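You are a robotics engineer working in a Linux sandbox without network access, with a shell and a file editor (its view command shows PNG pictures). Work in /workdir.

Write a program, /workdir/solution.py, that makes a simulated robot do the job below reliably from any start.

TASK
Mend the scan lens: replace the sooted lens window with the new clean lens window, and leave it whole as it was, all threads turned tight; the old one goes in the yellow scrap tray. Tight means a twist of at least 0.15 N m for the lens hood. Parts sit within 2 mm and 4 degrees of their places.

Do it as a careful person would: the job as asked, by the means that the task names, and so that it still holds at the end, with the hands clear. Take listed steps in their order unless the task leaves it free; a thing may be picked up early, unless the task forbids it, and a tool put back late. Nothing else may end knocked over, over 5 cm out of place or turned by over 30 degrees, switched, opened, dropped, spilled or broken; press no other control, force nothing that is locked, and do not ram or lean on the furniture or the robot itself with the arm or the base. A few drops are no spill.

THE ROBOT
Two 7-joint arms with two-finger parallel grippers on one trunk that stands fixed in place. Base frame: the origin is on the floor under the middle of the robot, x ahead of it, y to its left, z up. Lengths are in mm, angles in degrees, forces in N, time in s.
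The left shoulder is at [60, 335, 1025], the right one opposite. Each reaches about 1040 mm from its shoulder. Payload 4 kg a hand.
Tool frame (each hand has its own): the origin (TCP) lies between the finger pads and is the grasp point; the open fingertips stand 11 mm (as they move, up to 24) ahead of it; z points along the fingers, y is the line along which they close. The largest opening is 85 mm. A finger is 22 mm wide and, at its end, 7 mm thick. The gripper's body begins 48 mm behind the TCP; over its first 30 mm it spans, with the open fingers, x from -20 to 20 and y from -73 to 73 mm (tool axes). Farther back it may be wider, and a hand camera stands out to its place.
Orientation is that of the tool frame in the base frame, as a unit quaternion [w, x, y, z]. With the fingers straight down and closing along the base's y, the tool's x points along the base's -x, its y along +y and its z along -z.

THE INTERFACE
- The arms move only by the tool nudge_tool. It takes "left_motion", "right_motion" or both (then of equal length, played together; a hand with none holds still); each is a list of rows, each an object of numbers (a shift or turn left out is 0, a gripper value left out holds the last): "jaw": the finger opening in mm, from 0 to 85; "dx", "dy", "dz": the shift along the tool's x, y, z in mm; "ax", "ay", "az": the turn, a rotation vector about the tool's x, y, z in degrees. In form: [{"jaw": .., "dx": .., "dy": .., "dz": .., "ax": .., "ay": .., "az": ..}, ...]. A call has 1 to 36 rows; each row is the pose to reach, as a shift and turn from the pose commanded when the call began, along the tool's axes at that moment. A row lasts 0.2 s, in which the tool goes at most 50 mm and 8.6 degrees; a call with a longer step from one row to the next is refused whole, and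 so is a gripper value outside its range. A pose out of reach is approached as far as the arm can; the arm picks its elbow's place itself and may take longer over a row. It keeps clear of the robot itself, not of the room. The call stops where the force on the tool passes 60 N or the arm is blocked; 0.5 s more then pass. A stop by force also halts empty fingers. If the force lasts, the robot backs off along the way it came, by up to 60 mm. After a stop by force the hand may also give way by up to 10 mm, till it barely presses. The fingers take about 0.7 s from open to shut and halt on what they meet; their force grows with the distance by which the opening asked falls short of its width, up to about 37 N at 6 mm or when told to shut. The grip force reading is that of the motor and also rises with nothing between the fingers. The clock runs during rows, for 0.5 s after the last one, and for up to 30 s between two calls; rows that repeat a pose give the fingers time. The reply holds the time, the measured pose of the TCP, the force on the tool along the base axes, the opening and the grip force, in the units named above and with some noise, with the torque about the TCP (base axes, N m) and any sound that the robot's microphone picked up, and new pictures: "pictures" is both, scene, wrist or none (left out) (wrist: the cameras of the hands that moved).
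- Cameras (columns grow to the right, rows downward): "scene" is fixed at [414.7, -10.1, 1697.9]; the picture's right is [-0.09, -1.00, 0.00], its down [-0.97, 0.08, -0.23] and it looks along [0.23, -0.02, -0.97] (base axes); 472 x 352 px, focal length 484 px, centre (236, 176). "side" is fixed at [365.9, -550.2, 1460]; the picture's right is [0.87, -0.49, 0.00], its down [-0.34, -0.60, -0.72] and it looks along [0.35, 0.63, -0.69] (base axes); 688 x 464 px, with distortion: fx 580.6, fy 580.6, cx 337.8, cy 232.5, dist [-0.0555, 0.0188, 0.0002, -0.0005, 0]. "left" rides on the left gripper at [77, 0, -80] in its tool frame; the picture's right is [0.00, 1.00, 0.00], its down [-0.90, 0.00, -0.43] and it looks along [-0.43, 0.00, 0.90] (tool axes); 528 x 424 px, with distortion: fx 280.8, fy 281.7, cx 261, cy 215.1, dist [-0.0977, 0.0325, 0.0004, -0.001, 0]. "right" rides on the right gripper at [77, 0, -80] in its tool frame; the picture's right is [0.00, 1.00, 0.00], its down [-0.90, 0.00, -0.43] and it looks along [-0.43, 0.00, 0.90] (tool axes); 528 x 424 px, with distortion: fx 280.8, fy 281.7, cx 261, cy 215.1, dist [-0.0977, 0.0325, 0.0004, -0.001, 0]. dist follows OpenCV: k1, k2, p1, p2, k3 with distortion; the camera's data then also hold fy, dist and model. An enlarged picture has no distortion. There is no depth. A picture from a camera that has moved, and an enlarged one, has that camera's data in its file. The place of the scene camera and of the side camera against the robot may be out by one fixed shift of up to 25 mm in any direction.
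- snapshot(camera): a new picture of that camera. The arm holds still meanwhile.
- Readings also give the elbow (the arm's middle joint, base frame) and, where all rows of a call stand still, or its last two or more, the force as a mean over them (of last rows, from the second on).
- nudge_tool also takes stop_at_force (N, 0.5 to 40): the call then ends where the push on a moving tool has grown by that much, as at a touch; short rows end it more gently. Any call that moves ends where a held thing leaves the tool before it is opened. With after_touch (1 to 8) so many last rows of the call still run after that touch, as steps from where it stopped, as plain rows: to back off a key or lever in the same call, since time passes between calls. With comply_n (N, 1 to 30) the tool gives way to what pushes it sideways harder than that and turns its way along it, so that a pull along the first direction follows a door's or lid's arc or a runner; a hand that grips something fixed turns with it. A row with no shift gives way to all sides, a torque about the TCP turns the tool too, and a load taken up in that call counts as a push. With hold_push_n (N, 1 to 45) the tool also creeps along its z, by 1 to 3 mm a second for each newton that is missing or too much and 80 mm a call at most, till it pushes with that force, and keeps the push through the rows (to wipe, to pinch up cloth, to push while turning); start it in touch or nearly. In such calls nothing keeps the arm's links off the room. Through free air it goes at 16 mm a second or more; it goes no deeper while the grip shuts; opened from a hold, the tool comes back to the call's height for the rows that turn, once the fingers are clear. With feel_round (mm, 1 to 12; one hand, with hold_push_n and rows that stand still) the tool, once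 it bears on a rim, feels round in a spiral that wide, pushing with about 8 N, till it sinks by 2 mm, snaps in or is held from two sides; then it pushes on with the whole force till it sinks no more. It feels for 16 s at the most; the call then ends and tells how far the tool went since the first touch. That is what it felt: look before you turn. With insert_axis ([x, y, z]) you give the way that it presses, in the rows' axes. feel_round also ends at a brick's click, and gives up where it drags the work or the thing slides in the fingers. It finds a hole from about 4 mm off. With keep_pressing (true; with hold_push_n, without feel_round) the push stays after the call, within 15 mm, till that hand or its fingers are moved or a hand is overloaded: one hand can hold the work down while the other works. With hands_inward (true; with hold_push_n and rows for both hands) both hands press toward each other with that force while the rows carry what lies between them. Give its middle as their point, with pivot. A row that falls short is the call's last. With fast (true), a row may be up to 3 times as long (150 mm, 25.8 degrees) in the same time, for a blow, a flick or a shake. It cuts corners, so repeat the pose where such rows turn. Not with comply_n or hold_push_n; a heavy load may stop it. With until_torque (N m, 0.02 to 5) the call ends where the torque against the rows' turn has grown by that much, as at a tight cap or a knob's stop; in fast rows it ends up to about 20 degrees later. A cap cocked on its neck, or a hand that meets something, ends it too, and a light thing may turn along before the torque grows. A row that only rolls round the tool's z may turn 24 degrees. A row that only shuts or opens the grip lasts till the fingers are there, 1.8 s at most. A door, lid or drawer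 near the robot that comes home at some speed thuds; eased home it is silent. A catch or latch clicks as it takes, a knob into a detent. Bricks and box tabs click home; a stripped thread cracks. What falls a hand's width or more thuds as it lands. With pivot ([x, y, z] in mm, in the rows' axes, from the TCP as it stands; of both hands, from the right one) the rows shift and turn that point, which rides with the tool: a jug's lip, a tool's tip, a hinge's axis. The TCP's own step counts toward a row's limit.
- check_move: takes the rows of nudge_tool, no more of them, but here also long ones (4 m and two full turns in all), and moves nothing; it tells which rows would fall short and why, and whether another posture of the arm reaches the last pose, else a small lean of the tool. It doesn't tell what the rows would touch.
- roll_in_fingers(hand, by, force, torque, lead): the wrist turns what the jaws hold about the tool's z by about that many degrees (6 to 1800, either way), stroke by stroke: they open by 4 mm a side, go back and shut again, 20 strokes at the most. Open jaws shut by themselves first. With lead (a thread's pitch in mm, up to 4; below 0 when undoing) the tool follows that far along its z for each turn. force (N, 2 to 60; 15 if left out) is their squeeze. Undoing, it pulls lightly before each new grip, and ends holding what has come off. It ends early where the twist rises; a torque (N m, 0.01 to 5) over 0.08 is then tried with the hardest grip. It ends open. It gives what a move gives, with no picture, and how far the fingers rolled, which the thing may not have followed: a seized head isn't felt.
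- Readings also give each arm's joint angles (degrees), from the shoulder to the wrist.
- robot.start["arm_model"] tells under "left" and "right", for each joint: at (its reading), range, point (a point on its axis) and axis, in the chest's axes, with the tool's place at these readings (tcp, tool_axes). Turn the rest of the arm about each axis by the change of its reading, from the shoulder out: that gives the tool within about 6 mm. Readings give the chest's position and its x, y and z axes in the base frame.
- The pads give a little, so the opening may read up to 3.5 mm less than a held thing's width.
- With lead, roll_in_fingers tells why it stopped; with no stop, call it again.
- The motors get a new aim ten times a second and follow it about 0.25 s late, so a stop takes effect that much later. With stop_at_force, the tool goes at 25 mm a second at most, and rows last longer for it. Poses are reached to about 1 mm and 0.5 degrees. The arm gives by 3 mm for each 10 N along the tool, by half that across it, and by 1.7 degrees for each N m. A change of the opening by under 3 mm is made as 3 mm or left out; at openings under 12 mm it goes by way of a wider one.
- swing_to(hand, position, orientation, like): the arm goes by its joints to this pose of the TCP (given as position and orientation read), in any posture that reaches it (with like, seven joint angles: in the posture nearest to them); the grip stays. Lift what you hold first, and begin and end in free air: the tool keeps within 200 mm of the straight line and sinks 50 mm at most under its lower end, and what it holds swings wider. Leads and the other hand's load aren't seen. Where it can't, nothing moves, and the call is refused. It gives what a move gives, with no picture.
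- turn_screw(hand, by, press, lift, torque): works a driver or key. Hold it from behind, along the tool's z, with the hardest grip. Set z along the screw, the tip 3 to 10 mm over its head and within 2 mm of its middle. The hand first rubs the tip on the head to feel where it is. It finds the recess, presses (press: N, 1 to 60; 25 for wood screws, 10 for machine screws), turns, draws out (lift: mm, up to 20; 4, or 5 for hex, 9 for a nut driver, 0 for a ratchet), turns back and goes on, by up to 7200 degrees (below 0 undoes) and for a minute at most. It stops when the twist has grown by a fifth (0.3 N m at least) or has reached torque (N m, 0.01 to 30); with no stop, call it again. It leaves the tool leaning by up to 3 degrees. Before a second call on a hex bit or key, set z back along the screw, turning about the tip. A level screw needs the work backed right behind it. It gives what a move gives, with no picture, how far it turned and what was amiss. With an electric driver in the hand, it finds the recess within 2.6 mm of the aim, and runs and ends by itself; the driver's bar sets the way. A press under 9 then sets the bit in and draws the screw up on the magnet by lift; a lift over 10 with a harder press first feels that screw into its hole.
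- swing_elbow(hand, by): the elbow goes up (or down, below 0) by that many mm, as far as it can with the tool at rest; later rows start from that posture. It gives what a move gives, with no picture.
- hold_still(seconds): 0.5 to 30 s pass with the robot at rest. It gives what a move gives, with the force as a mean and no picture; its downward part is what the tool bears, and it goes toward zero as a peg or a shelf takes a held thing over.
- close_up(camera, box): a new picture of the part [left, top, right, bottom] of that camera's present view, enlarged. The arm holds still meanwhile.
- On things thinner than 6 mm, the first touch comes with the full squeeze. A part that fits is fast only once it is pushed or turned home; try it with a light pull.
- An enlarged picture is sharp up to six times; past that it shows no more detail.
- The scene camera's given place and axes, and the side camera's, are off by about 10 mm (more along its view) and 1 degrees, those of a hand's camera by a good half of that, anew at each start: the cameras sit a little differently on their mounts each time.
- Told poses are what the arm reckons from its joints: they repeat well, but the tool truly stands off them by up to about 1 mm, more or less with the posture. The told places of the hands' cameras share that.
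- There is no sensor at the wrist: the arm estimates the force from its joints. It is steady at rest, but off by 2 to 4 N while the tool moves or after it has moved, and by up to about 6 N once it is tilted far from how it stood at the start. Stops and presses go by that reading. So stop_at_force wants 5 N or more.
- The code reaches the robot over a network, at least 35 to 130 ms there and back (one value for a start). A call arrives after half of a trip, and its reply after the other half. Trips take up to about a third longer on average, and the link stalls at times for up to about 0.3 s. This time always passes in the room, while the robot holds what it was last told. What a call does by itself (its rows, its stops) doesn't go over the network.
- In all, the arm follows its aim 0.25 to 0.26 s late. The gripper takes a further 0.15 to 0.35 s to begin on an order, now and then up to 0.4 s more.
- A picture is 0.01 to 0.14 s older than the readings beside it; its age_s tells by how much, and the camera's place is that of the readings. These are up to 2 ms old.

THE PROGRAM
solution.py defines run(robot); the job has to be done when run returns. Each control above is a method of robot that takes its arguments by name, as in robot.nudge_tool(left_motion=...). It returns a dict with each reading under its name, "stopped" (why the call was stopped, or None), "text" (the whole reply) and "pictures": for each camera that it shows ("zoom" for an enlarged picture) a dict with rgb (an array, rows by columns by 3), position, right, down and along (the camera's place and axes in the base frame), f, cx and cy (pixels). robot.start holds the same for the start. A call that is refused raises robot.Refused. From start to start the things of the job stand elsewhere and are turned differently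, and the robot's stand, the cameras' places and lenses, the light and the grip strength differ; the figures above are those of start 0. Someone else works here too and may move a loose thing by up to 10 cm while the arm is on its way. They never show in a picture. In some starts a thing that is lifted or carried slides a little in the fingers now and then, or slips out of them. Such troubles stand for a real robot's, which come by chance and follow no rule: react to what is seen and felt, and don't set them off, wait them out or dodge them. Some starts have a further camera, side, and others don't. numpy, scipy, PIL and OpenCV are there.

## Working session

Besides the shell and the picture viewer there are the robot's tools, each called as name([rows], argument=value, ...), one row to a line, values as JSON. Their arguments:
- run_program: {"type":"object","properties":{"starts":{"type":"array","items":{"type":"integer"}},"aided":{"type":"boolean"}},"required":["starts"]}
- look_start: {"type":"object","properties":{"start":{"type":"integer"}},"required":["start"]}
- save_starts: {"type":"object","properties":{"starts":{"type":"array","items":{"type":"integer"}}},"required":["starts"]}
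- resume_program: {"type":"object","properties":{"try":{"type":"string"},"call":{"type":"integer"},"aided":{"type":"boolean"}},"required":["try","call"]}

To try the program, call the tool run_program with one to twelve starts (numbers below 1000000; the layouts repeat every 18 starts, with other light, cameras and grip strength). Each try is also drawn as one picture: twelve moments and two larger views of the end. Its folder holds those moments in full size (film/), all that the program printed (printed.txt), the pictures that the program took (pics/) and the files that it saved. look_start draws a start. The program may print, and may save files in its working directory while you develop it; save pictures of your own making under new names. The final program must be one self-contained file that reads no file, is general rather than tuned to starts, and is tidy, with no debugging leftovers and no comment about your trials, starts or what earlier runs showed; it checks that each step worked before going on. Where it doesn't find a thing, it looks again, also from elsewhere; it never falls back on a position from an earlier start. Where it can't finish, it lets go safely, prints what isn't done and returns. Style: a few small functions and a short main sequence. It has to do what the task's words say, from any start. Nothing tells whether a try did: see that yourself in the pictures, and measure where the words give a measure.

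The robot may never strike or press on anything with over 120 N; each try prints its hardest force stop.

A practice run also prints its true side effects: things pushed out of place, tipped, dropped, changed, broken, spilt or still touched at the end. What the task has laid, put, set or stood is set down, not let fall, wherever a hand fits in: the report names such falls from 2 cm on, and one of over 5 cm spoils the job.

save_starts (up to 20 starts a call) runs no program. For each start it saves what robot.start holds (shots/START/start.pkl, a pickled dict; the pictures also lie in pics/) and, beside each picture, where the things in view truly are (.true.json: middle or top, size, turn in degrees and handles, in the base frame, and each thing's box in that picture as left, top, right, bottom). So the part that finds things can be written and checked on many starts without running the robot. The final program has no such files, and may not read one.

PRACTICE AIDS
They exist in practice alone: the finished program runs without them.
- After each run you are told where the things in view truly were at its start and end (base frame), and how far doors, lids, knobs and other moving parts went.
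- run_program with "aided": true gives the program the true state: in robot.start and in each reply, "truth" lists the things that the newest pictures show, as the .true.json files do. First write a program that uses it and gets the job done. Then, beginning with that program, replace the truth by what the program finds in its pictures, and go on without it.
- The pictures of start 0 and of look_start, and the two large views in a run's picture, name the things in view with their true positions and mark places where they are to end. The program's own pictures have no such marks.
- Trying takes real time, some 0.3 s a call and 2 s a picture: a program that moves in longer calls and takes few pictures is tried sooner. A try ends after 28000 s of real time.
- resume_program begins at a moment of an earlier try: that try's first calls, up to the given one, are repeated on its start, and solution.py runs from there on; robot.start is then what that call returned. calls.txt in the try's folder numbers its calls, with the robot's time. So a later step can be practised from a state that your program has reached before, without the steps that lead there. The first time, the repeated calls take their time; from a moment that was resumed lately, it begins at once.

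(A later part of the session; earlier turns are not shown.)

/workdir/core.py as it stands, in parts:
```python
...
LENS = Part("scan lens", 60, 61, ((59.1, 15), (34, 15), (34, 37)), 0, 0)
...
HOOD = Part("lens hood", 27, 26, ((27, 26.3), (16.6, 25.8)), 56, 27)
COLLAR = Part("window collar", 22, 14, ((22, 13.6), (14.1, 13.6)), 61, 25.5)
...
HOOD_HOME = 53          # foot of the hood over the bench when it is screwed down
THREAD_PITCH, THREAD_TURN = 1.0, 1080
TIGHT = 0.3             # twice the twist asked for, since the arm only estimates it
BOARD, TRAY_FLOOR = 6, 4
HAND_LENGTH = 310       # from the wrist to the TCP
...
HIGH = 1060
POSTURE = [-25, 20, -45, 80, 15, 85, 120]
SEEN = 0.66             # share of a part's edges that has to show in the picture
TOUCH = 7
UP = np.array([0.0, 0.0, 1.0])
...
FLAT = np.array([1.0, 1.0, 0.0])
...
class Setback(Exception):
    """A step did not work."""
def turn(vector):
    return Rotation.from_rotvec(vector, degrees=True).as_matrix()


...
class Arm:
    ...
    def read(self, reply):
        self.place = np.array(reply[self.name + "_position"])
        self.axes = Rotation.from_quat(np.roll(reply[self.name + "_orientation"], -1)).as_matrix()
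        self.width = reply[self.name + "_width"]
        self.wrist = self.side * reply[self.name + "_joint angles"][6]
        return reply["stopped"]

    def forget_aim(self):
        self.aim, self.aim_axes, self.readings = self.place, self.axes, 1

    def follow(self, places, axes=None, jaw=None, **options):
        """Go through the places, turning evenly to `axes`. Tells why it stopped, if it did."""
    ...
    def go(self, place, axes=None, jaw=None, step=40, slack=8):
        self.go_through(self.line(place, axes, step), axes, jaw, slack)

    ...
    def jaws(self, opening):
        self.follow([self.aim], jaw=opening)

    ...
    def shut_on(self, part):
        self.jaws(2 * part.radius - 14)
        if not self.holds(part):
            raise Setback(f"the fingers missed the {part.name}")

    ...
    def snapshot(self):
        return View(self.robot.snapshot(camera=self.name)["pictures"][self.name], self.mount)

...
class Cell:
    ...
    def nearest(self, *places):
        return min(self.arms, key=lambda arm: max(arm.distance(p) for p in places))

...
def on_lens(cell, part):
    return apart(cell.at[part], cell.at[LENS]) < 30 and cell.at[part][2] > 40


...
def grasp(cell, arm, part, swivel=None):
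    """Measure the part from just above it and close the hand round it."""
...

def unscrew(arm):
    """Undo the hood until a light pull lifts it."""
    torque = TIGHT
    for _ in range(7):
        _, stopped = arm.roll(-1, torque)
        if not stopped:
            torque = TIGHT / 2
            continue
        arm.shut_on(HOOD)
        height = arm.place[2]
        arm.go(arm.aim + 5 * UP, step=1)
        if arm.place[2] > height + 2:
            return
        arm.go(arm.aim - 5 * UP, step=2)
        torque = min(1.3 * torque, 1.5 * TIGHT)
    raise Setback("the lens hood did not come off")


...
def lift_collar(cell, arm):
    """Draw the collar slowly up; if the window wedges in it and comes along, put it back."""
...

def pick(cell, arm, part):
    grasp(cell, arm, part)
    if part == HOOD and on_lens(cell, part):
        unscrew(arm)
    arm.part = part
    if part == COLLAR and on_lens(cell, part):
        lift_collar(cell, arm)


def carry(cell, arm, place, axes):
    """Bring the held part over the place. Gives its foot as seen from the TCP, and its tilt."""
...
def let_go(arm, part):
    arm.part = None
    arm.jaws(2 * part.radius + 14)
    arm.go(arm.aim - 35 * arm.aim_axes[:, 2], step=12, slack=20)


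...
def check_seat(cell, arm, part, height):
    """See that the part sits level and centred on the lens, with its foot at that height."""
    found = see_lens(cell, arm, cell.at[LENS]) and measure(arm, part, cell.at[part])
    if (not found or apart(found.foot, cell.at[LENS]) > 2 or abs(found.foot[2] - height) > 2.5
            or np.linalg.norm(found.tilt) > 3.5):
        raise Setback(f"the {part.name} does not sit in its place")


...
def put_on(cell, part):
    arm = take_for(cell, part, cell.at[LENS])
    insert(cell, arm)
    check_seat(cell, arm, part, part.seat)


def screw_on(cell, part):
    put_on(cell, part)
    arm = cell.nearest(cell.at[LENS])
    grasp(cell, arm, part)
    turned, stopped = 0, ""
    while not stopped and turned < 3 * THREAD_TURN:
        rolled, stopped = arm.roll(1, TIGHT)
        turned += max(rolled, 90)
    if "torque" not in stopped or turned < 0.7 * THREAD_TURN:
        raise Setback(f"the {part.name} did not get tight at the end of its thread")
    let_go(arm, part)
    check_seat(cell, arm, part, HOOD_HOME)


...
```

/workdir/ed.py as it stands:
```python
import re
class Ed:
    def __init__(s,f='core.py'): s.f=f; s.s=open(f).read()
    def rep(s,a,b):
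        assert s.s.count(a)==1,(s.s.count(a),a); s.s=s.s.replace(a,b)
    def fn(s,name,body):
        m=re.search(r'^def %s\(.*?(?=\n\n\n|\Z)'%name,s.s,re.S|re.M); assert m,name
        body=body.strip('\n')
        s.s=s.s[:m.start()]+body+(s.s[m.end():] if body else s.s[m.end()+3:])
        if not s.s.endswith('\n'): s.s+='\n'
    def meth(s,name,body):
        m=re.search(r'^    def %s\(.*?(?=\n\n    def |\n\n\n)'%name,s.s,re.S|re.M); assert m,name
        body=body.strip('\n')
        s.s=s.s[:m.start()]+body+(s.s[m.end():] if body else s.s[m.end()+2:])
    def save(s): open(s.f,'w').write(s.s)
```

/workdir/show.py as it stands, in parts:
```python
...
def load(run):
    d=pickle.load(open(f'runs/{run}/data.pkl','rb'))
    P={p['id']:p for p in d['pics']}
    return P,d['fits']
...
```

```bash
cd /workdir && python3 - <<'E'
import glob,re,numpy as np,pickle
for f in sorted(glob.glob('runs/022_start*/data.pkl')):
    P=pickle.load(open(f,'rb'))['pics']
    yaw=lambda p,n: next((t['yaw'] for t in p['truth'] or [] if t['name']==n),np.nan)
    b=[yaw(p,'lens hood')-yaw(p,'scan lens') for p in P if 'screw_on' in p['stack'] and 'check_seat' in p['stack']]
    L=open(f[:-8]+'log.txt').read(); m=re.findall(r'\[(\d+) \d+s\] check_seat +(\w+) lens hood 53',L)[-1]
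    print(f[5:-9],'placed',b[0],'end',b[-1],'turn',(b[0]-b[-1])%360,m)
E
cat > solution.py <<'E'
import numpy as np
def run(robot):
    h=min(('left','right'),key=lambda h:robot.start[h+'_position'][2])
    mv=lambda rows:robot.nudge_tool(**{h+'_motion':rows})
    def tq(tag):
        v=[robot.hold_still(seconds=0.5)[h+'_torque'][2] for _ in range(5)]
        t={x['name']:x['yaw'] for x in robot.snapshot(camera=h)['truth'] if 'yaw' in x}
        print(tag,f"{np.mean(v):.2f} sd {np.std(v):.2f} hood-lens {t['lens hood']-t['scan lens']:.0f} lens {t['scan lens']:.0f}")
    mv([{'dz':5*i,'jaw':72} for i in range(1,7)]+[{'dz':33}]); tq('open')
    mv([{'jaw':40}]); tq('shut')
    for sense,n in ((-1,7),(1,13)):
        for i in range(n):
            r=mv([{'az':sense*5}]); tq(f"{sense:+d} first {r[h+'_torque'][2]:.2f}")
    mv([{'jaw':72}]); tq('open')
E
```

```text
022_start34 placed 20.0 end -35.0 turn 55.0 ('221', 'left')
022_start73 placed 89.0 end 30.0 turn 59.0 ('205', 'right')
022_start85 placed 109.0 end 55.0 turn 54.0 ('256', 'right')
022_start86 placed 121.0 end 57.0 turn 64.0 ('240', 'right')
022_start87 placed 97.0 end 40.0 turn 57.0 ('210', 'right')
022_start88 placed 21.0 end -43.0 turn 64.0 ('221', 'left')
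022_start89 placed 107.0 end 46.0 turn 61.0 ('212', 'right')
022_start90 placed 49.0 end -9.0 turn 58.0 ('215', 'left')
022_start91 placed 96.0 end 39.0 turn 57.0 ('250', 'right')
022_start92 placed 67.0 end 10.0 turn 57.0 ('204', 'left')
022_start93 placed 97.0 end 30.0 turn 67.0 ('269', 'right')
022_start94 placed 64.0 end 10.0 turn 54.0 ('227', 'left')
```

resume_program(try="022_start85", call=260, aided=true)

```text
start 85: the program ran to its end; ended at 691 s after 161 calls; force stops 0; side effects: none; picture: runs/030_start85/film.png
truly, at the start (base frame, mm): scan lens middle [614.0, -51.0, 770.0], turned -136.0 degrees; clean lens window middle [564.0, -261.0, 752.0], turned -26.0 degrees; window collar middle [614.0, -51.0, 808.0], turned -136.0 degrees; lens hood middle [614.0, -51.0, 806.0], turned -136.0 degrees; sooted lens window middle [614.0, -51.0, 803.0], turned -136.0 degrees; lens scrap top [676.0, 182.0, 744.0], turned -67.0 degrees; yellow scrap tray middle [676.0, 182.0, 753.0], turned -67.0 degrees; lens parts board middle [657.0, -263.0, 743.0], turned -98.0 degrees; grey spacer middle [838.0, 133.0, 748.0], turned -90.0 degrees
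truly, at the end (base frame, mm): scan lens middle [615.0, -52.0, 770.0], turned -148.0 degrees; clean lens window middle [615.0, -52.0, 803.0], turned -34.0 degrees; window collar middle [615.0, -52.0, 808.0], turned -153.0 degrees; lens hood middle [615.0, -52.0, 805.0], turned -104.0 degrees; sooted lens window middle [672.0, 180.0, 751.0], turned -105.0 degrees; lens scrap top [676.0, 182.0, 744.0], turned -67.0 degrees; lens parts board middle [657.0, -263.0, 743.0], turned -98.0 degrees; yellow scrap tray middle [676.0, 182.0, 753.0], turned -67.0 degrees; grey spacer middle [838.0, 133.0, 748.0], turned -90.0 degrees; metal card middle [868.0, 90.0, 740.0], turned -90.0 degrees; metal card middle [869.0, 91.0, 743.0], turned -90.0 degrees; metal card middle [869.0, 91.0, 742.0], turned -90.0 degrees; scan lens leaflet middle [895.0, -195.0, 873.0], turned -90.0 degrees; grey spacer middle [897.0, 133.0, 748.0], turned -90.0 degrees; filter plug middle [770.0, -391.0, 628.0], turned 0.0 degrees
open 0.00 sd 0.00 hood-lens 55 lens -128
shut 0.05 sd 0.06 hood-lens 55 lens -128
-1 first -0.24 -0.01 sd 0.06 hood-lens 60 lens -128
-1 first -0.17 -0.00 sd 0.04 hood-lens 64 lens -127
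-1 first -0.11 0.02 sd 0.05 hood-lens 69 lens -127
-1 first -0.17 0.04 sd 0.06 hood-lens 74 lens -127
-1 first -0.15 0.01 sd 0.05 hood-lens 78 lens -126
-1 first -0.05 -0.08 sd 0.05 hood-lens 84 lens -128
-1 first -0.18 -0.04 sd 0.08 hood-lens 88 lens -127
+1 first 0.11 -0.01 sd 0.01 hood-lens 84 lens -128
+1 first 0.03 -0.03 sd 0.07 hood-lens 79 lens -128
+1 first 0.05 0.02 sd 0.09 hood-lens 74 lens -128
+1 first 0.06 0.01 sd 0.07 hood-lens 70 lens -129
+1 first 0.14 -0.13 sd 0.08 hood-lens 66 lens -130
+1 first -0.18 -0.10 sd 0.06 hood-lens 62 lens -131
+1 first 0.04 -0.25 sd 0.04 hood-lens 58 lens -132
+1 first 0.15 -0.02 sd 0.04 hood-lens 54 lens -133
+1 first 0.03 -0.04 sd 0.06 hood-lens 52 lens -136
+1 first 0.18 0.03 sd 0.08 hood-lens 50 lens -139
+1 first 0.29 0.05 sd 0.04 hood-lens 48 lens -142
+1 first 0.08 -0.04 sd 0.08 hood-lens 46 lens -145
+1 first 0.09 -0.03 sd 0.06 hood-lens 44 lens -148
open -0.08 sd 0.00 hood-lens 44 lens -148
```

resume_program(try="022_start94", call=231, aided=true)

```text
start 94: the program ran to its end; ended at 672 s after 161 calls; force stops 0; side effects: none; picture: runs/031_start94/film.png
truly, at the start (base frame, mm): scan lens middle [655.0, 85.0, 770.0], turned -43.0 degrees; clean lens window middle [731.0, -96.0, 753.0], turned -126.0 degrees; window collar middle [655.0, 85.0, 808.0], turned -43.0 degrees; lens hood middle [655.0, 85.0, 806.0], turned -43.0 degrees; sooted lens window middle [655.0, 85.0, 803.0], turned -43.0 degrees; lens scrap top [722.0, 308.0, 744.0], turned -65.0 degrees; yellow scrap tray middle [722.0, 308.0, 753.0], turned -65.0 degrees; lens parts board middle [689.0, -173.0, 743.0], turned -86.0 degrees; grey spacer middle [888.0, 234.0, 748.0], turned -90.0 degrees
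truly, at the end (base frame, mm): scan lens middle [655.0, 85.0, 770.0], turned -47.0 degrees; clean lens window middle [655.0, 86.0, 803.0], turned -165.0 degrees; window collar middle [655.0, 86.0, 808.0], turned -55.0 degrees; lens hood middle [655.0, 85.0, 805.0], turned -55.0 degrees; sooted lens window middle [718.0, 306.0, 751.0], turned -22.0 degrees; lens scrap top [723.0, 308.0, 744.0], turned -65.0 degrees; yellow scrap tray middle [723.0, 308.0, 753.0], turned -65.0 degrees; lens parts board middle [689.0, -173.0, 743.0], turned -86.0 degrees; grey spacer middle [888.0, 234.0, 748.0], turned -90.0 degrees; metal card middle [918.0, 190.0, 740.0], turned -90.0 degrees; metal card middle [919.0, 191.0, 743.0], turned -90.0 degrees; metal card middle [919.0, 191.0, 741.0], turned -91.0 degrees; metal card middle [919.0, 191.0, 742.0], turned -90.0 degrees; scan lens leaflet middle [919.0, -90.0, 873.0], turned -90.0 degrees; grey spacer middle [947.0, 234.0, 748.0], turned -90.0 degrees
open 0.23 sd 0.00 hood-lens 10 lens -43
shut 0.24 sd 0.10 hood-lens 10 lens -43
-1 first 0.13 0.26 sd 0.09 hood-lens 15 lens -43
-1 first 0.02 0.19 sd 0.09 hood-lens 20 lens -43
-1 first 0.03 0.18 sd 0.05 hood-lens 25 lens -43
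-1 first 0.04 0.14 sd 0.07 hood-lens 30 lens -43
-1 first -0.09 0.05 sd 0.05 hood-lens 35 lens -43
-1 first -0.02 0.08 sd 0.05 hood-lens 40 lens -43
-1 first 0.06 0.10 sd 0.06 hood-lens 44 lens -43
+1 first 0.15 0.10 sd 0.04 hood-lens 40 lens -43
+1 first 0.26 0.08 sd 0.06 hood-lens 35 lens -43
+1 first 0.20 0.08 sd 0.08 hood-lens 30 lens -43
+1 first 0.18 0.08 sd 0.08 hood-lens 25 lens -43
+1 first 0.20 0.06 sd 0.07 hood-lens 21 lens -44
+1 first 0.16 0.05 sd 0.05 hood-lens 16 lens -44
+1 first 0.27 0.13 sd 0.06 hood-lens 11 lens -44
+1 first 0.10 0.07 sd 0.12 hood-lens 6 lens -44
+1 first 0.35 0.09 sd 0.03 hood-lens 2 lens -44
+1 first 0.28 0.13 sd 0.05 hood-lens -2 lens -45
+1 first 0.22 -0.02 sd 0.04 hood-lens -6 lens -46
+1 first 0.27 0.08 sd 0.08 hood-lens -7 lens -47
+1 first 0.29 0.06 sd 0.06 hood-lens -8 lens -47
open -0.02 sd 0.00 hood-lens -8 lens -47
```

```bash
cd /workdir && grep -m1 "\] unscrew" runs/022_start85/log.txt; cat > solution.py <<'E'
import numpy as np
def run(robot):
    h=min(('left','right'),key=lambda h:robot.start[h+'_position'][2])
    mv=lambda rows,**k:robot.nudge_tool(**{h+'_motion':rows},**k)
    def st():
        t={x['name']:x for x in robot.snapshot(camera=h)['truth'] if 'yaw' in x}
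        return (t['lens hood']['yaw']-t['scan lens']['yaw']+180)%360-180,t['lens hood']['centre'][2],t['scan lens']['yaw']
    def rot(a): return mv([{'az':float(x)} for x in np.linspace(0,a,int(abs(a)/4)+2)[1:]])
    end=robot.start['clock']>300
    if end: mv([{'dz':5*i,'jaw':72} for i in range(1,7)]+[{'dz':33}]); mv([{'jaw':40}])
    a0=st(); print('begin',a0); o=[]
    for i in range(14 if end else 6):
        rot(-4 if end else 3); o.append(st()[:2])
        if o[-1][1]!=a0[1]: break
    print(o)
    for T in (0.1,0.15,0.2,0.25,0.3,0.4,0.5):
        rot(st()[0]-(a0[0]+(45 if end else 30)))
        mv([{}]*3,hold_push_n=12)
        r=mv([{'az':2.2*i} for i in range(1,37)],until_torque=T,hold_push_n=12)
        print(T,st(),r[h+'_contact_force'][2],r[h+'_torque'][2],(r['stopped'] or '')[:60],[l for l in r['text'].split('\n') if 'sound' in l or 'heard' in l])
    mv([{'jaw':72}])
E
```

```text
[71 96s] unscrew right
```

resume_program(try="022_start85", call=260, aided=true)

```text
start 85: the program ran to its end; ended at 621 s after 47 calls; force stops 0; side effects: none; picture: runs/032_start85/film.png
truly, at the start (base frame, mm): scan lens middle [614.0, -51.0, 770.0], turned -136.0 degrees; clean lens window middle [564.0, -261.0, 752.0], turned -26.0 degrees; window collar middle [614.0, -51.0, 808.0], turned -136.0 degrees; lens hood middle [614.0, -51.0, 806.0], turned -136.0 degrees; sooted lens window middle [614.0, -51.0, 803.0], turned -136.0 degrees; lens scrap top [676.0, 182.0, 744.0], turned -67.0 degrees; yellow scrap tray middle [676.0, 182.0, 753.0], turned -67.0 degrees; lens parts board middle [657.0, -263.0, 743.0], turned -98.0 degrees; grey spacer middle [838.0, 133.0, 748.0], turned -90.0 degrees
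truly, at the end (base frame, mm): scan lens middle [611.0, -54.0, 770.0], turned -107.0 degrees; clean lens window middle [611.0, -54.0, 803.0], turned -8.0 degrees; window collar middle [611.0, -54.0, 808.0], turned -135.0 degrees; lens hood middle [611.0, -54.0, 805.0], turned -62.0 degrees; sooted lens window middle [672.0, 180.0, 751.0], turned -105.0 degrees; lens scrap top [676.0, 182.0, 744.0], turned -67.0 degrees; lens parts board middle [657.0, -263.0, 743.0], turned -98.0 degrees; yellow scrap tray middle [676.0, 182.0, 753.0], turned -67.0 degrees; grey spacer middle [838.0, 133.0, 748.0], turned -90.0 degrees; metal card middle [868.0, 90.0, 740.0], turned -90.0 degrees; metal card middle [869.0, 91.0, 743.0], turned -90.0 degrees; scan lens leaflet middle [895.0, -195.0, 873.0], turned -90.0 degrees; grey spacer middle [897.0, 133.0, 748.0], turned -90.0 degrees; filter plug middle [770.0, -391.0, 628.0], turned 0.0 degrees
begin (55.0, 805.0, -128.0)
[(59.0, 805.0), (63.0, 805.0), (66.0, 805.0), (70.0, 806.0)]
0.1 (98.0, 806.0, -126.0) -0.1 -0.14 stopped in row 2 (right hand): the torque grew by the amount []
0.15 (63.0, 805.0, -126.0) 1.6 -0.06 stopped in row 18 (right hand): the torque grew by the amoun []
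0.2 (75.0, 806.0, -124.0) 0.2 -0.04 stopped in row 11 (right hand): the torque grew by the amoun []
0.25 (79.0, 806.0, -122.0) 1.8 -0.11 stopped in row 10 (right hand): the torque grew by the amoun []
0.3 (49.0, 805.0, -120.0) 0.3 0.01 stopped in row 23 (right hand): the torque grew by the amoun []
0.4 (49.0, 805.0, -115.0) 0.6 -0.04 stopped in row 23 (right hand): the torque grew by the amoun []
0.5 (44.0, 805.0, -107.0) 0.2 -0.04 stopped in row 24 (right hand): the torque grew by the amoun []
```

```bash
cd /workdir && cat > solution.py <<'E'
import numpy as np
def run(robot):
    h=min(('left','right'),key=lambda h:robot.start[h+'_position'][2])
    mv=lambda rows,**k:robot.nudge_tool(**{h+'_motion':rows},**k)
    def st():
        t={x['name']:x for x in robot.snapshot(camera=h)['truth'] if 'yaw' in x}
        return (t['lens hood']['yaw']-t['scan lens']['yaw']+180)%360-180,t['lens hood']['centre'][2],t['scan lens']['yaw']
    if robot.start['clock']<300:
        print('begin',st())
        for i in range(6): mv([{'az':2}]); print(st())
        return
    mv([{'dz':5*i,'jaw':72} for i in range(1,7)]+[{'dz':33}])
    print('begin',st())
    for T in (0.45,0.45,0.45,0.6,0.7,0.8,0.9,1.0,1.2):
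        mv([{'jaw':40}])
        F=15 if T<0.5 else 35
        r=mv([{}]*5+[{'az':1.5*i} for i in range(1,21)],until_torque=T,hold_push_n=F)
        print(T,st(),[l[:70] for l in r['text'].split('\n') if not l.startswith(('left_','right_','chest','clock'))])
        mv([{'jaw':66}])
E
```

```text
(no output)
```

resume_program(try="022_start85", call=260, aided=true)

```text
start 85: the program ran to its end; ended at 610 s after 38 calls; force stops 0; side effects: none; picture: runs/033_start85/film.png
truly, at the start (base frame, mm): scan lens middle [614.0, -51.0, 770.0], turned -136.0 degrees; clean lens window middle [564.0, -261.0, 752.0], turned -26.0 degrees; window collar middle [614.0, -51.0, 808.0], turned -136.0 degrees; lens hood middle [614.0, -51.0, 806.0], turned -136.0 degrees; sooted lens window middle [614.0, -51.0, 803.0], turned -136.0 degrees; lens scrap top [676.0, 182.0, 744.0], turned -67.0 degrees; yellow scrap tray middle [676.0, 182.0, 753.0], turned -67.0 degrees; lens parts board middle [657.0, -263.0, 743.0], turned -98.0 degrees; grey spacer middle [838.0, 133.0, 748.0], turned -90.0 degrees
truly, at the end (base frame, mm): scan lens middle [614.0, -43.0, 770.0], turned -135.0 degrees; clean lens window middle [614.0, -43.0, 803.0], turned -28.0 degrees; window collar middle [613.0, -43.0, 808.0], turned -152.0 degrees; lens hood middle [614.0, -43.0, 805.0], turned -108.0 degrees; sooted lens window middle [672.0, 180.0, 751.0], turned -105.0 degrees; lens scrap top [676.0, 182.0, 744.0], turned -67.0 degrees; lens parts board middle [657.0, -263.0, 743.0], turned -98.0 degrees; yellow scrap tray middle [676.0, 182.0, 753.0], turned -67.0 degrees; grey spacer middle [838.0, 133.0, 748.0], turned -90.0 degrees; metal card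 middle [868.0, 90.0, 740.0], turned -90.0 degrees; metal card middle [869.0, 91.0, 743.0], turned -90.0 degrees; scan lens leaflet middle [895.0, -195.0, 873.0], turned -90.0 degrees; grey spacer middle [897.0, 133.0, 748.0], turned -90.0 degrees; filter plug middle [770.0, -391.0, 628.0], turned 0.0 degrees
begin (55.0, 805.0, -128.0)
0.45 (30.0, 805.0, -128.0) ["right joints allow a turn about the tool's z of: [300.0, -100.0]"]
0.45 (29.0, 805.0, -128.0) ["right joints allow a turn about the tool's z of: [300.0, -100.0]", 'stopped in row 8 (right hand): the torque grew by the amount asked; th']
0.45 (29.0, 805.0, -128.0) ["right joints allow a turn about the tool's z of: [300.0, -100.0]", 'stopped in row 8 (right hand): the torque grew by the amount asked; th']
0.6 (28.0, 805.0, -127.0) ["right joints allow a turn about the tool's z of: [300.0, -100.0]", 'stopped in row 8 (right hand): the torque grew by the amount asked; th']
0.7 (28.0, 805.0, -127.0) ["right joints allow a turn about the tool's z of: [290.0, -110.0]", 'stopped in row 11 (right hand): the torque grew by the amount asked; t']
0.8 (28.0, 805.0, -126.0) ["right joints allow a turn about the tool's z of: [290.0, -110.0]", 'stopped in row 9 (right hand): the torque grew by the amount asked; th']
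0.9 (28.0, 805.0, -126.0) ["right joints allow a turn about the tool's z of: [290.0, -110.0]", 'stopped in row 8 (right hand): the torque grew by the amount asked; th']
1.0 (28.0, 805.0, -126.0) ["right joints allow a turn about the tool's z of: [290.0, -110.0]", 'stopped in row 8 (right hand): the torque grew by the amount asked; th']
1.2 (27.0, 805.0, -135.0) ["right joints allow a turn about the tool's z of: [260.0, -140.0]"]
```

resume_program(try="022_start85", call=71, aided=true)

```text
start 85: the program ran to its end; ended at 101 s after 13 calls; force stops 0; side effects: lens hood is still touched; picture: runs/034_start85/film.png
truly, at the start (base frame, mm): scan lens middle [614.0, -51.0, 770.0], turned -136.0 degrees; clean lens window middle [564.0, -261.0, 752.0], turned -26.0 degrees; window collar middle [614.0, -51.0, 808.0], turned -136.0 degrees; lens hood middle [614.0, -51.0, 806.0], turned -136.0 degrees; sooted lens window middle [614.0, -51.0, 803.0], turned -136.0 degrees; lens scrap top [676.0, 182.0, 744.0], turned -67.0 degrees; yellow scrap tray middle [676.0, 182.0, 753.0], turned -67.0 degrees; lens parts board middle [657.0, -263.0, 743.0], turned -98.0 degrees; grey spacer middle [838.0, 133.0, 748.0], turned -90.0 degrees
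truly, at the end (base frame, mm): scan lens middle [614.0, -51.0, 771.0], turned -136.0 degrees; clean lens window middle [564.0, -261.0, 752.0], turned -26.0 degrees; window collar middle [614.0, -51.0, 808.0], turned -138.0 degrees; lens hood middle [614.0, -51.0, 806.0], turned -147.0 degrees; sooted lens window middle [614.0, -51.0, 803.0], turned -138.0 degrees; lens scrap top [676.0, 182.0, 744.0], turned -67.0 degrees; lens parts board middle [657.0, -263.0, 743.0], turned -98.0 degrees; yellow scrap tray middle [676.0, 182.0, 753.0], turned -67.0 degrees; grey spacer middle [838.0, 133.0, 748.0], turned -90.0 degrees; metal card middle [868.0, 90.0, 740.0], turned -90.0 degrees; metal card middle [869.0, 91.0, 743.0], turned -90.0 degrees; metal card middle [869.0, 91.0, 741.0], turned -91.0 degrees; metal card middle [869.0, 91.0, 742.0], turned -90.0 degrees; scan lens leaflet middle [895.0, -195.0, 873.0], turned -90.0 degrees; grey spacer middle [897.0, 133.0, 748.0], turned -90.0 degrees; filter plug middle [770.0, -391.0, 628.0], turned 0.0 degrees
begin (0.0, 806.0, -136.0)
(-2.0, 806.0, -136.0)
(-4.0, 806.0, -136.0)
(-6.0, 806.0, -136.0)
(-7.0, 806.0, -136.0)
(-9.0, 806.0, -136.0)
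(-11.0, 806.0, -136.0)
```

```bash
cd /workdir && python3 - <<'E'
from ed import Ed
e=Ed('core.py')
e.rep("TIGHT = 0.3             # twice the twist asked for, since the arm only estimates it\n",
"""TIGHT = 0.55            # well over the twist asked for, since the arm only estimates it
PRESS = 20              # holds the lens on the bench against that twist
""")
e.meth('roll','''
    def spin(self, angle):
        """Spin the loose hood along its thread by that angle, or until it stops. Tells how far."""
        axis, axes, wrist = self.aim * FLAT, self.aim_axes, self.wrist
        sense, turned, stopped = angle / abs(angle), 0, None
        while not stopped and turned < abs(angle) - 30:
            reply = self.robot.roll_in_fingers(hand=self.name, by=angle - sense * turned, force=25,
                                               torque=0.3, lead=sense * THREAD_PITCH)
            stopped = self.read(reply)
            turned += max(abs(reply["fingers rolled"]), 60)
            self.forget_aim()
            self.jaws(2 * HOOD.radius + 14)
            place = axis + min(self.place[2], self.bench + HOOD.seat + HOOD.grip) * UP
            for wound in np.linspace(self.wrist - wrist, 0, 3):
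                self.go(place, axes @ turn(wound * UP))
        return turned

    def wrench(self, angle):
        """Turn the hood slowly while pressing the lens down. True if the twist rose to TIGHT."""
        place, axes = self.aim, self.aim_axes
        self.shut_on(HOOD)
        stopped = self.follow([place] * 36, axes @ turn(angle * UP),
                              hold_push_n=PRESS, until_torque=TIGHT)
        tight = "torque" in (stopped or "") and self.place[2] > place[2] - 6
        self.forget_aim()
        self.jaws(2 * HOOD.radius + 14)
        self.go(place, axes)
        return tight
''')
e.fn('unscrew','''
def unscrew(arm):
    """Break the hood loose and undo it until a light pull lifts it."""
    arm.wrench(-90)
    for angle in (THREAD_TURN, 180, 360, 360, 360, 360):
        arm.spin(-angle)
        arm.shut_on(HOOD)
        height = arm.place[2]
        arm.go(arm.aim + 5 * UP, step=1)
        if arm.place[2] > height + 2:
            return
        arm.go(arm.aim - 5 * UP, step=2)
    raise Setback("the lens hood did not come off")
''')
e.fn('pick','''
def pick(cell, arm, part):
    screwed = part == HOOD and on_lens(cell, part)
    grasp(cell, arm, part, MID_WRIST if screwed else None)
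    if screwed:
        unscrew(arm)
    arm.part = part
    if part == COLLAR and on_lens(cell, part):
        lift_collar(cell, arm)
''')
e.fn('screw_on','''
def screw_on(cell, part):
    put_on(cell, part)
    arm = cell.nearest(cell.at[LENS])
    grasp(cell, arm, part, MID_WRIST)
    if arm.spin(THREAD_TURN) < 0.7 * THREAD_TURN:
        raise Setback(f"the {part.name} does not run freely on its thread")
    if not any(arm.wrench(90) for _ in range(6)):
        raise Setback(f"the {part.name} did not get tight")
    let_go(arm, part)
    check_seat(cell, arm, part, HOOD_HOME)
''')
e.rep("POSTURE = [-25, 20, -45, 80, 15, 85, 120]\n","POSTURE = [-25, 20, -45, 80, 15, 85, 120]\nMID_WRIST = 120         # swivel of the hand that leaves the wrist room to turn either way\n")
e.save()
E
awk 'length>100{print FILENAME": "FNR": "length}' core.py; grep -n "\.roll(\|spin" core.py; cat core.py debug.py > solution.py
```

```text
308:        self.axes = Rotation.from_quat(np.roll(reply[self.name + "_orientation"], -1)).as_matrix()
319:        spin = turn_vector(self.aim_axes.T @ axes)
322:            values = np.r_[(place - self.aim) @ self.aim_axes, spin * i / len(places)]
369:    def spin(self, angle):
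425:            orientation = np.roll(Rotation.from_matrix(self.facing(place)).as_quat(), 1)
669:        arm.spin(-angle)
839:    if arm.spin(THREAD_TURN) < 0.7 * THREAD_TURN:
```

run_program(starts=[85,94,95,96,97,98,99,88], aided=true)

```text
start 85: the program ran to its end; ended at 459 s after 361 calls; force stops 0; side effects: none; picture: runs/035_start85/film.png
truly, at the start (base frame, mm): scan lens middle [614.0, -51.0, 770.0], turned -136.0 degrees; clean lens window middle [564.0, -261.0, 752.0], turned -26.0 degrees; window collar middle [614.0, -51.0, 808.0], turned -136.0 degrees; lens hood middle [614.0, -51.0, 806.0], turned -136.0 degrees; sooted lens window middle [614.0, -51.0, 803.0], turned -136.0 degrees; lens scrap top [676.0, 182.0, 744.0], turned -67.0 degrees; yellow scrap tray middle [676.0, 182.0, 753.0], turned -67.0 degrees; lens parts board middle [657.0, -263.0, 743.0], turned -98.0 degrees; grey spacer middle [838.0, 133.0, 748.0], turned -90.0 degrees
truly, at the end (base frame, mm): scan lens middle [614.0, -51.0, 770.0], turned -136.0 degrees; clean lens window middle [564.0, -261.0, 752.0], turned -26.0 degrees; window collar middle [614.0, -51.0, 808.0], turned -133.0 degrees; lens hood middle [614.0, -51.0, 808.0], turned -134.0 degrees; sooted lens window middle [614.0, -51.0, 803.0], turned -133.0 degrees; lens scrap top [676.0, 182.0, 744.0], turned -67.0 degrees; lens parts board middle [657.0, -263.0, 743.0], turned -98.0 degrees; yellow scrap tray middle [676.0, 182.0, 753.0], turned -67.0 degrees
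Setback: the right arm fell short
Setback: the right arm fell short
Setback: the right arm fell short
Setback: the right arm fell short
Setback: the right arm fell short
Setback: the right arm fell short
Setback: the right arm fell short
Setback: the right arm fell short
Stopped, as too many setbacks. Not done: take off the lens hood, take off the window collar, scrap the sooted window, put on the clean window, put on the window collar, screw on the lens hood.

start 94: the program ran to its end; ended at 2434 s after 1011 calls; force stops 0; side effects: none; picture: runs/035_start94/film.png
truly, at the start (base frame, mm): scan lens middle [655.0, 85.0, 770.0], turned -43.0 degrees; clean lens window middle [731.0, -96.0, 753.0], turned -126.0 degrees; window collar middle [655.0, 85.0, 808.0], turned -43.0 degrees; lens hood middle [655.0, 85.0, 806.0], turned -43.0 degrees; sooted lens window middle [655.0, 85.0, 803.0], turned -43.0 degrees; lens scrap top [722.0, 308.0, 744.0], turned -65.0 degrees; yellow scrap tray middle [722.0, 308.0, 753.0], turned -65.0 degrees; lens parts board middle [689.0, -173.0, 743.0], turned -86.0 degrees; grey spacer middle [888.0, 234.0, 748.0], turned -90.0 degrees
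truly, at the end (base frame, mm): scan lens middle [658.0, 86.0, 770.0], turned -38.0 degrees; clean lens window middle [658.0, 86.0, 803.0], turned 137.0 degrees; window collar middle [658.0, 86.0, 808.0], turned -62.0 degrees; lens hood middle [658.0, 86.0, 806.0], turned -82.0 degrees; sooted lens window middle [718.0, 308.0, 751.0], turned -20.0 degrees; lens scrap top [723.0, 308.0, 744.0], turned -65.0 degrees; yellow scrap tray middle [723.0, 308.0, 753.0], turned -65.0 degrees
Setback: stopped in row 4 (right hand): the held thing left the tool
Setback: the right arm fell short
Setback: the lens hood did not get tight
Setback: the lens hood did not get tight
Setback: the lens hood did not get tight
Setback: the lens hood did not get tight
Setback: stopped in row 4 (left hand): the held thing left the tool
Setback: stopped in row 4 (left hand): the held thing left the tool
Setback: the lens hood did not get tight
Setback: the lens hood did not get tight
Stopped, as too many setbacks. Not done: screw on the lens hood.

start 95: the program ran to its end; ended at 482 s after 359 calls; force stops 0; side effects: none; picture: runs/035_start95/film.png
truly, at the start (base frame, mm): scan lens middle [615.0, -12.0, 770.0], turned -84.0 degrees; clean lens window middle [711.0, -173.0, 753.0], turned 157.0 degrees; window collar middle [615.0, -12.0, 808.0], turned -84.0 degrees; lens hood middle [615.0, -12.0, 806.0], turned -84.0 degrees; sooted lens window middle [615.0, -12.0, 803.0], turned -84.0 degrees; lens scrap top [634.0, 254.0, 744.0], turned -78.0 degrees; yellow scrap tray middle [634.0, 254.0, 753.0], turned -78.0 degrees; lens parts board middle [645.0, -198.0, 743.0], turned -93.0 degrees
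truly, at the end (base frame, mm): scan lens middle [616.0, -12.0, 770.0], turned -85.0 degrees; clean lens window middle [711.0, -173.0, 753.0], turned 157.0 degrees; window collar middle [616.0, -12.0, 808.0], turned -82.0 degrees; lens hood middle [616.0, -12.0, 808.0], turned -83.0 degrees; sooted lens window middle [616.0, -12.0, 803.0], turned -82.0 degrees; lens scrap top [634.0, 254.0, 744.0], turned -78.0 degrees; yellow scrap tray middle [634.0, 254.0, 753.0], turned -78.0 degrees; lens parts board middle [645.0, -198.0, 743.0], turned -93.0 degrees
Setback: the right arm fell short
Setback: the right arm fell short
Setback: the right arm fell short
Setback: the right arm fell short
Setback: the right arm fell short
Setback: the right arm fell short
Setback: the right arm fell short
Setback: the right arm fell short
Stopped, as too many setbacks. Not done: take off the lens hood, take off the window collar, scrap the sooted window, put on the clean window, put on the window collar, screw on the lens hood.

start 96: the program ran to its end; ended at 486 s after 371 calls; force stops 0; side effects: none; picture: runs/035_start96/film.png
truly, at the start (base frame, mm): scan lens middle [617.0, 45.0, 770.0], turned -61.0 degrees; clean lens window middle [574.0, -217.0, 753.0], turned 155.0 degrees; window collar middle [617.0, 45.0, 808.0], turned -61.0 degrees; lens hood middle [617.0, 45.0, 806.0], turned -61.0 degrees; sooted lens window middle [617.0, 45.0, 803.0], turned -61.0 degrees; lens scrap top [645.0, 273.0, 744.0], turned -108.0 degrees; yellow scrap tray middle [645.0, 273.0, 753.0], turned -108.0 degrees; lens parts board middle [645.0, -167.0, 743.0], turned -71.0 degrees; grey spacer middle [838.0, 233.0, 748.0], turned -90.0 degrees
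truly, at the end (base frame, mm): scan lens middle [617.0, 45.0, 770.0], turned -61.0 degrees; clean lens window middle [574.0, -217.0, 753.0], turned 155.0 degrees; window collar middle [617.0, 45.0, 808.0], turned -58.0 degrees; lens hood middle [617.0, 45.0, 808.0], turned -61.0 degrees; sooted lens window middle [617.0, 45.0, 803.0], turned -58.0 degrees; lens scrap top [645.0, 273.0, 744.0], turned -108.0 degrees; yellow scrap tray middle [645.0, 273.0, 753.0], turned -108.0 degrees; lens parts board middle [645.0, -167.0, 743.0], turned -71.0 degrees
Setback: the left arm fell short
Setback: the left arm fell short
Setback: the left arm fell short
Setback: the left arm fell short
Setback: the left arm fell short
Setback: the left arm fell short
Setback: the left arm fell short
Setback: the left arm fell short
Stopped, as too many setbacks. Not done: take off the lens hood, take off the window collar, scrap the sooted window, put on the clean window, put on the window collar, screw on the lens hood.

start 97: the program ran to its end; ended at 530 s after 441 calls; force stops 0; side effects: none; picture: runs/035_start97/film.png
truly, at the start (base frame, mm): scan lens middle [642.0, 41.0, 770.0], turned -100.0 degrees; clean lens window middle [584.0, -251.0, 753.0], turned 98.0 degrees; window collar middle [642.0, 41.0, 808.0], turned -100.0 degrees; lens hood middle [642.0, 41.0, 806.0], turned -100.0 degrees; sooted lens window middle [642.0, 41.0, 803.0], turned -100.0 degrees; lens scrap top [633.0, 252.0, 744.0], turned -65.0 degrees; yellow scrap tray middle [633.0, 252.0, 753.0], turned -65.0 degrees; lens parts board middle [646.0, -219.0, 743.0], turned -68.0 degrees
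truly, at the end (base frame, mm): scan lens middle [643.0, 41.0, 770.0], turned -100.0 degrees; clean lens window middle [584.0, -251.0, 753.0], turned 98.0 degrees; window collar middle [643.0, 41.0, 808.0], turned -97.0 degrees; lens hood middle [643.0, 41.0, 808.0], turned -103.0 degrees; sooted lens window middle [643.0, 41.0, 803.0], turned -97.0 degrees; lens scrap top [633.0, 252.0, 744.0], turned -65.0 degrees; yellow scrap tray middle [633.0, 252.0, 753.0], turned -65.0 degrees; lens parts board middle [646.0, -219.0, 743.0], turned -68.0 degrees
Setback: the left arm fell short
Setback: the left arm fell short
Setback: the left arm fell short
Setback: the left arm fell short
Setback: the left arm fell short
Setback: the left arm fell short
Setback: the left arm fell short
Setback: the left arm fell short
Stopped, as too many setbacks. Not done: take off the lens hood, take off the window collar, scrap the sooted window, put on the clean window, put on the window collar, screw on the lens hood.

start 98: the program ran to its end; ended at 473 s after 385 calls; force stops 0; side effects: none; picture: runs/035_start98/film.png
truly, at the start (base frame, mm): scan lens middle [634.0, -58.0, 770.0], turned -78.0 degrees; clean lens window middle [675.0, -267.0, 753.0], turned -91.0 degrees; window collar middle [634.0, -58.0, 808.0], turned -78.0 degrees; lens hood middle [634.0, -58.0, 806.0], turned -78.0 degrees; sooted lens window middle [634.0, -58.0, 803.0], turned -78.0 degrees; lens scrap top [683.0, 205.0, 744.0], turned -99.0 degrees; lens parts board middle [655.0, -283.0, 743.0], turned -81.0 degrees; yellow scrap tray middle [683.0, 205.0, 753.0], turned -99.0 degrees
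truly, at the end (base frame, mm): scan lens middle [634.0, -58.0, 770.0], turned -78.0 degrees; clean lens window middle [675.0, -267.0, 753.0], turned -91.0 degrees; window collar middle [634.0, -58.0, 808.0], turned -75.0 degrees; lens hood middle [634.0, -58.0, 808.0], turned -80.0 degrees; sooted lens window middle [634.0, -58.0, 803.0], turned -75.0 degrees; lens scrap top [683.0, 205.0, 744.0], turned -99.0 degrees; lens parts board middle [655.0, -283.0, 743.0], turned -81.0 degrees; yellow scrap tray middle [683.0, 205.0, 753.0], turned -99.0 degrees
Setback: the right arm fell short
Setback: the right arm fell short
Setback: the right arm fell short
Setback: the right arm fell short
Setback: the right arm fell short
Setback: the right arm fell short
Setback: the right arm fell short
Setback: the right arm fell short
Stopped, as too many setbacks. Not done: take off the lens hood, take off the window collar, scrap the sooted window, put on the clean window, put on the window collar, screw on the lens hood.

start 99: the program ran to its end; ended at 498 s after 413 calls; force stops 0; side effects: none; picture: runs/035_start99/film.png
truly, at the start (base frame, mm): scan lens middle [649.0, 33.0, 770.0], turned -134.0 degrees; clean lens window middle [665.0, -180.0, 753.0], turned 131.0 degrees; window collar middle [649.0, 33.0, 808.0], turned -134.0 degrees; lens hood middle [649.0, 33.0, 806.0], turned -134.0 degrees; sooted lens window middle [649.0, 33.0, 803.0], turned -134.0 degrees; lens scrap top [686.0, 213.0, 744.0], turned -93.0 degrees; yellow scrap tray middle [686.0, 213.0, 753.0], turned -93.0 degrees; lens parts board middle [734.0, -184.0, 743.0], turned -91.0 degrees
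truly, at the end (base frame, mm): scan lens middle [649.0, 33.0, 770.0], turned -134.0 degrees; clean lens window middle [665.0, -180.0, 753.0], turned 131.0 degrees; window collar middle [649.0, 33.0, 808.0], turned -130.0 degrees; lens hood middle [649.0, 33.0, 808.0], turned -139.0 degrees; sooted lens window middle [649.0, 33.0, 803.0], turned -131.0 degrees; lens scrap top [686.0, 213.0, 744.0], turned -93.0 degrees; yellow scrap tray middle [686.0, 213.0, 753.0], turned -93.0 degrees
Setback: the left arm fell short
Setback: the left arm fell short
Setback: the left arm fell short
Setback: the left arm fell short
Setback: the left arm fell short
Setback: the left arm fell short
Setback: the left arm fell short
Setback: the left arm fell short
Stopped, as too many setbacks. Not done: take off the lens hood, take off the window collar, scrap the sooted window, put on the clean window, put on the window collar, screw on the lens hood.

start 88: the program ran to its end; ended at 542 s after 401 calls; force stops 0; side effects: none; picture: runs/035_start88/film.png
truly, at the start (base frame, mm): scan lens middle [738.0, 114.0, 770.0], turned -53.0 degrees; clean lens window middle [673.0, -75.0, 753.0], turned -176.0 degrees; window collar middle [738.0, 114.0, 808.0], turned -53.0 degrees; lens hood middle [738.0, 114.0, 806.0], turned -53.0 degrees; sooted lens window middle [738.0, 114.0, 803.0], turned -53.0 degrees; lens scrap top [699.0, 370.0, 744.0], turned -105.0 degrees; lens parts board middle [669.0, -141.0, 743.0], turned -81.0 degrees; yellow scrap tray middle [699.0, 370.0, 753.0], turned -105.0 degrees; scan lens leaflet middle [940.0, -40.0, 873.0], turned -90.0 degrees
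truly, at the end (base frame, mm): scan lens middle [738.0, 113.0, 770.0], turned -53.0 degrees; clean lens window middle [673.0, -75.0, 753.0], turned -176.0 degrees; window collar middle [738.0, 113.0, 808.0], turned -50.0 degrees; lens hood middle [738.0, 113.0, 808.0], turned -52.0 degrees; sooted lens window middle [738.0, 113.0, 803.0], turned -51.0 degrees; lens scrap top [699.0, 370.0, 744.0], turned -105.0 degrees; yellow scrap tray middle [699.0, 370.0, 753.0], turned -105.0 degrees
Setback: the left arm fell short
Setback: the left arm fell short
Setback: the left arm fell short
Setback: the left arm fell short
Setback: the left arm fell short
Setback: the left arm fell short
Setback: the left arm fell short
Setback: the left arm fell short
Stopped, as too many setbacks. Not done: take off the lens hood, take off the window collar, scrap the sooted window, put on the clean window, put on the window collar, screw on the lens hood.
```

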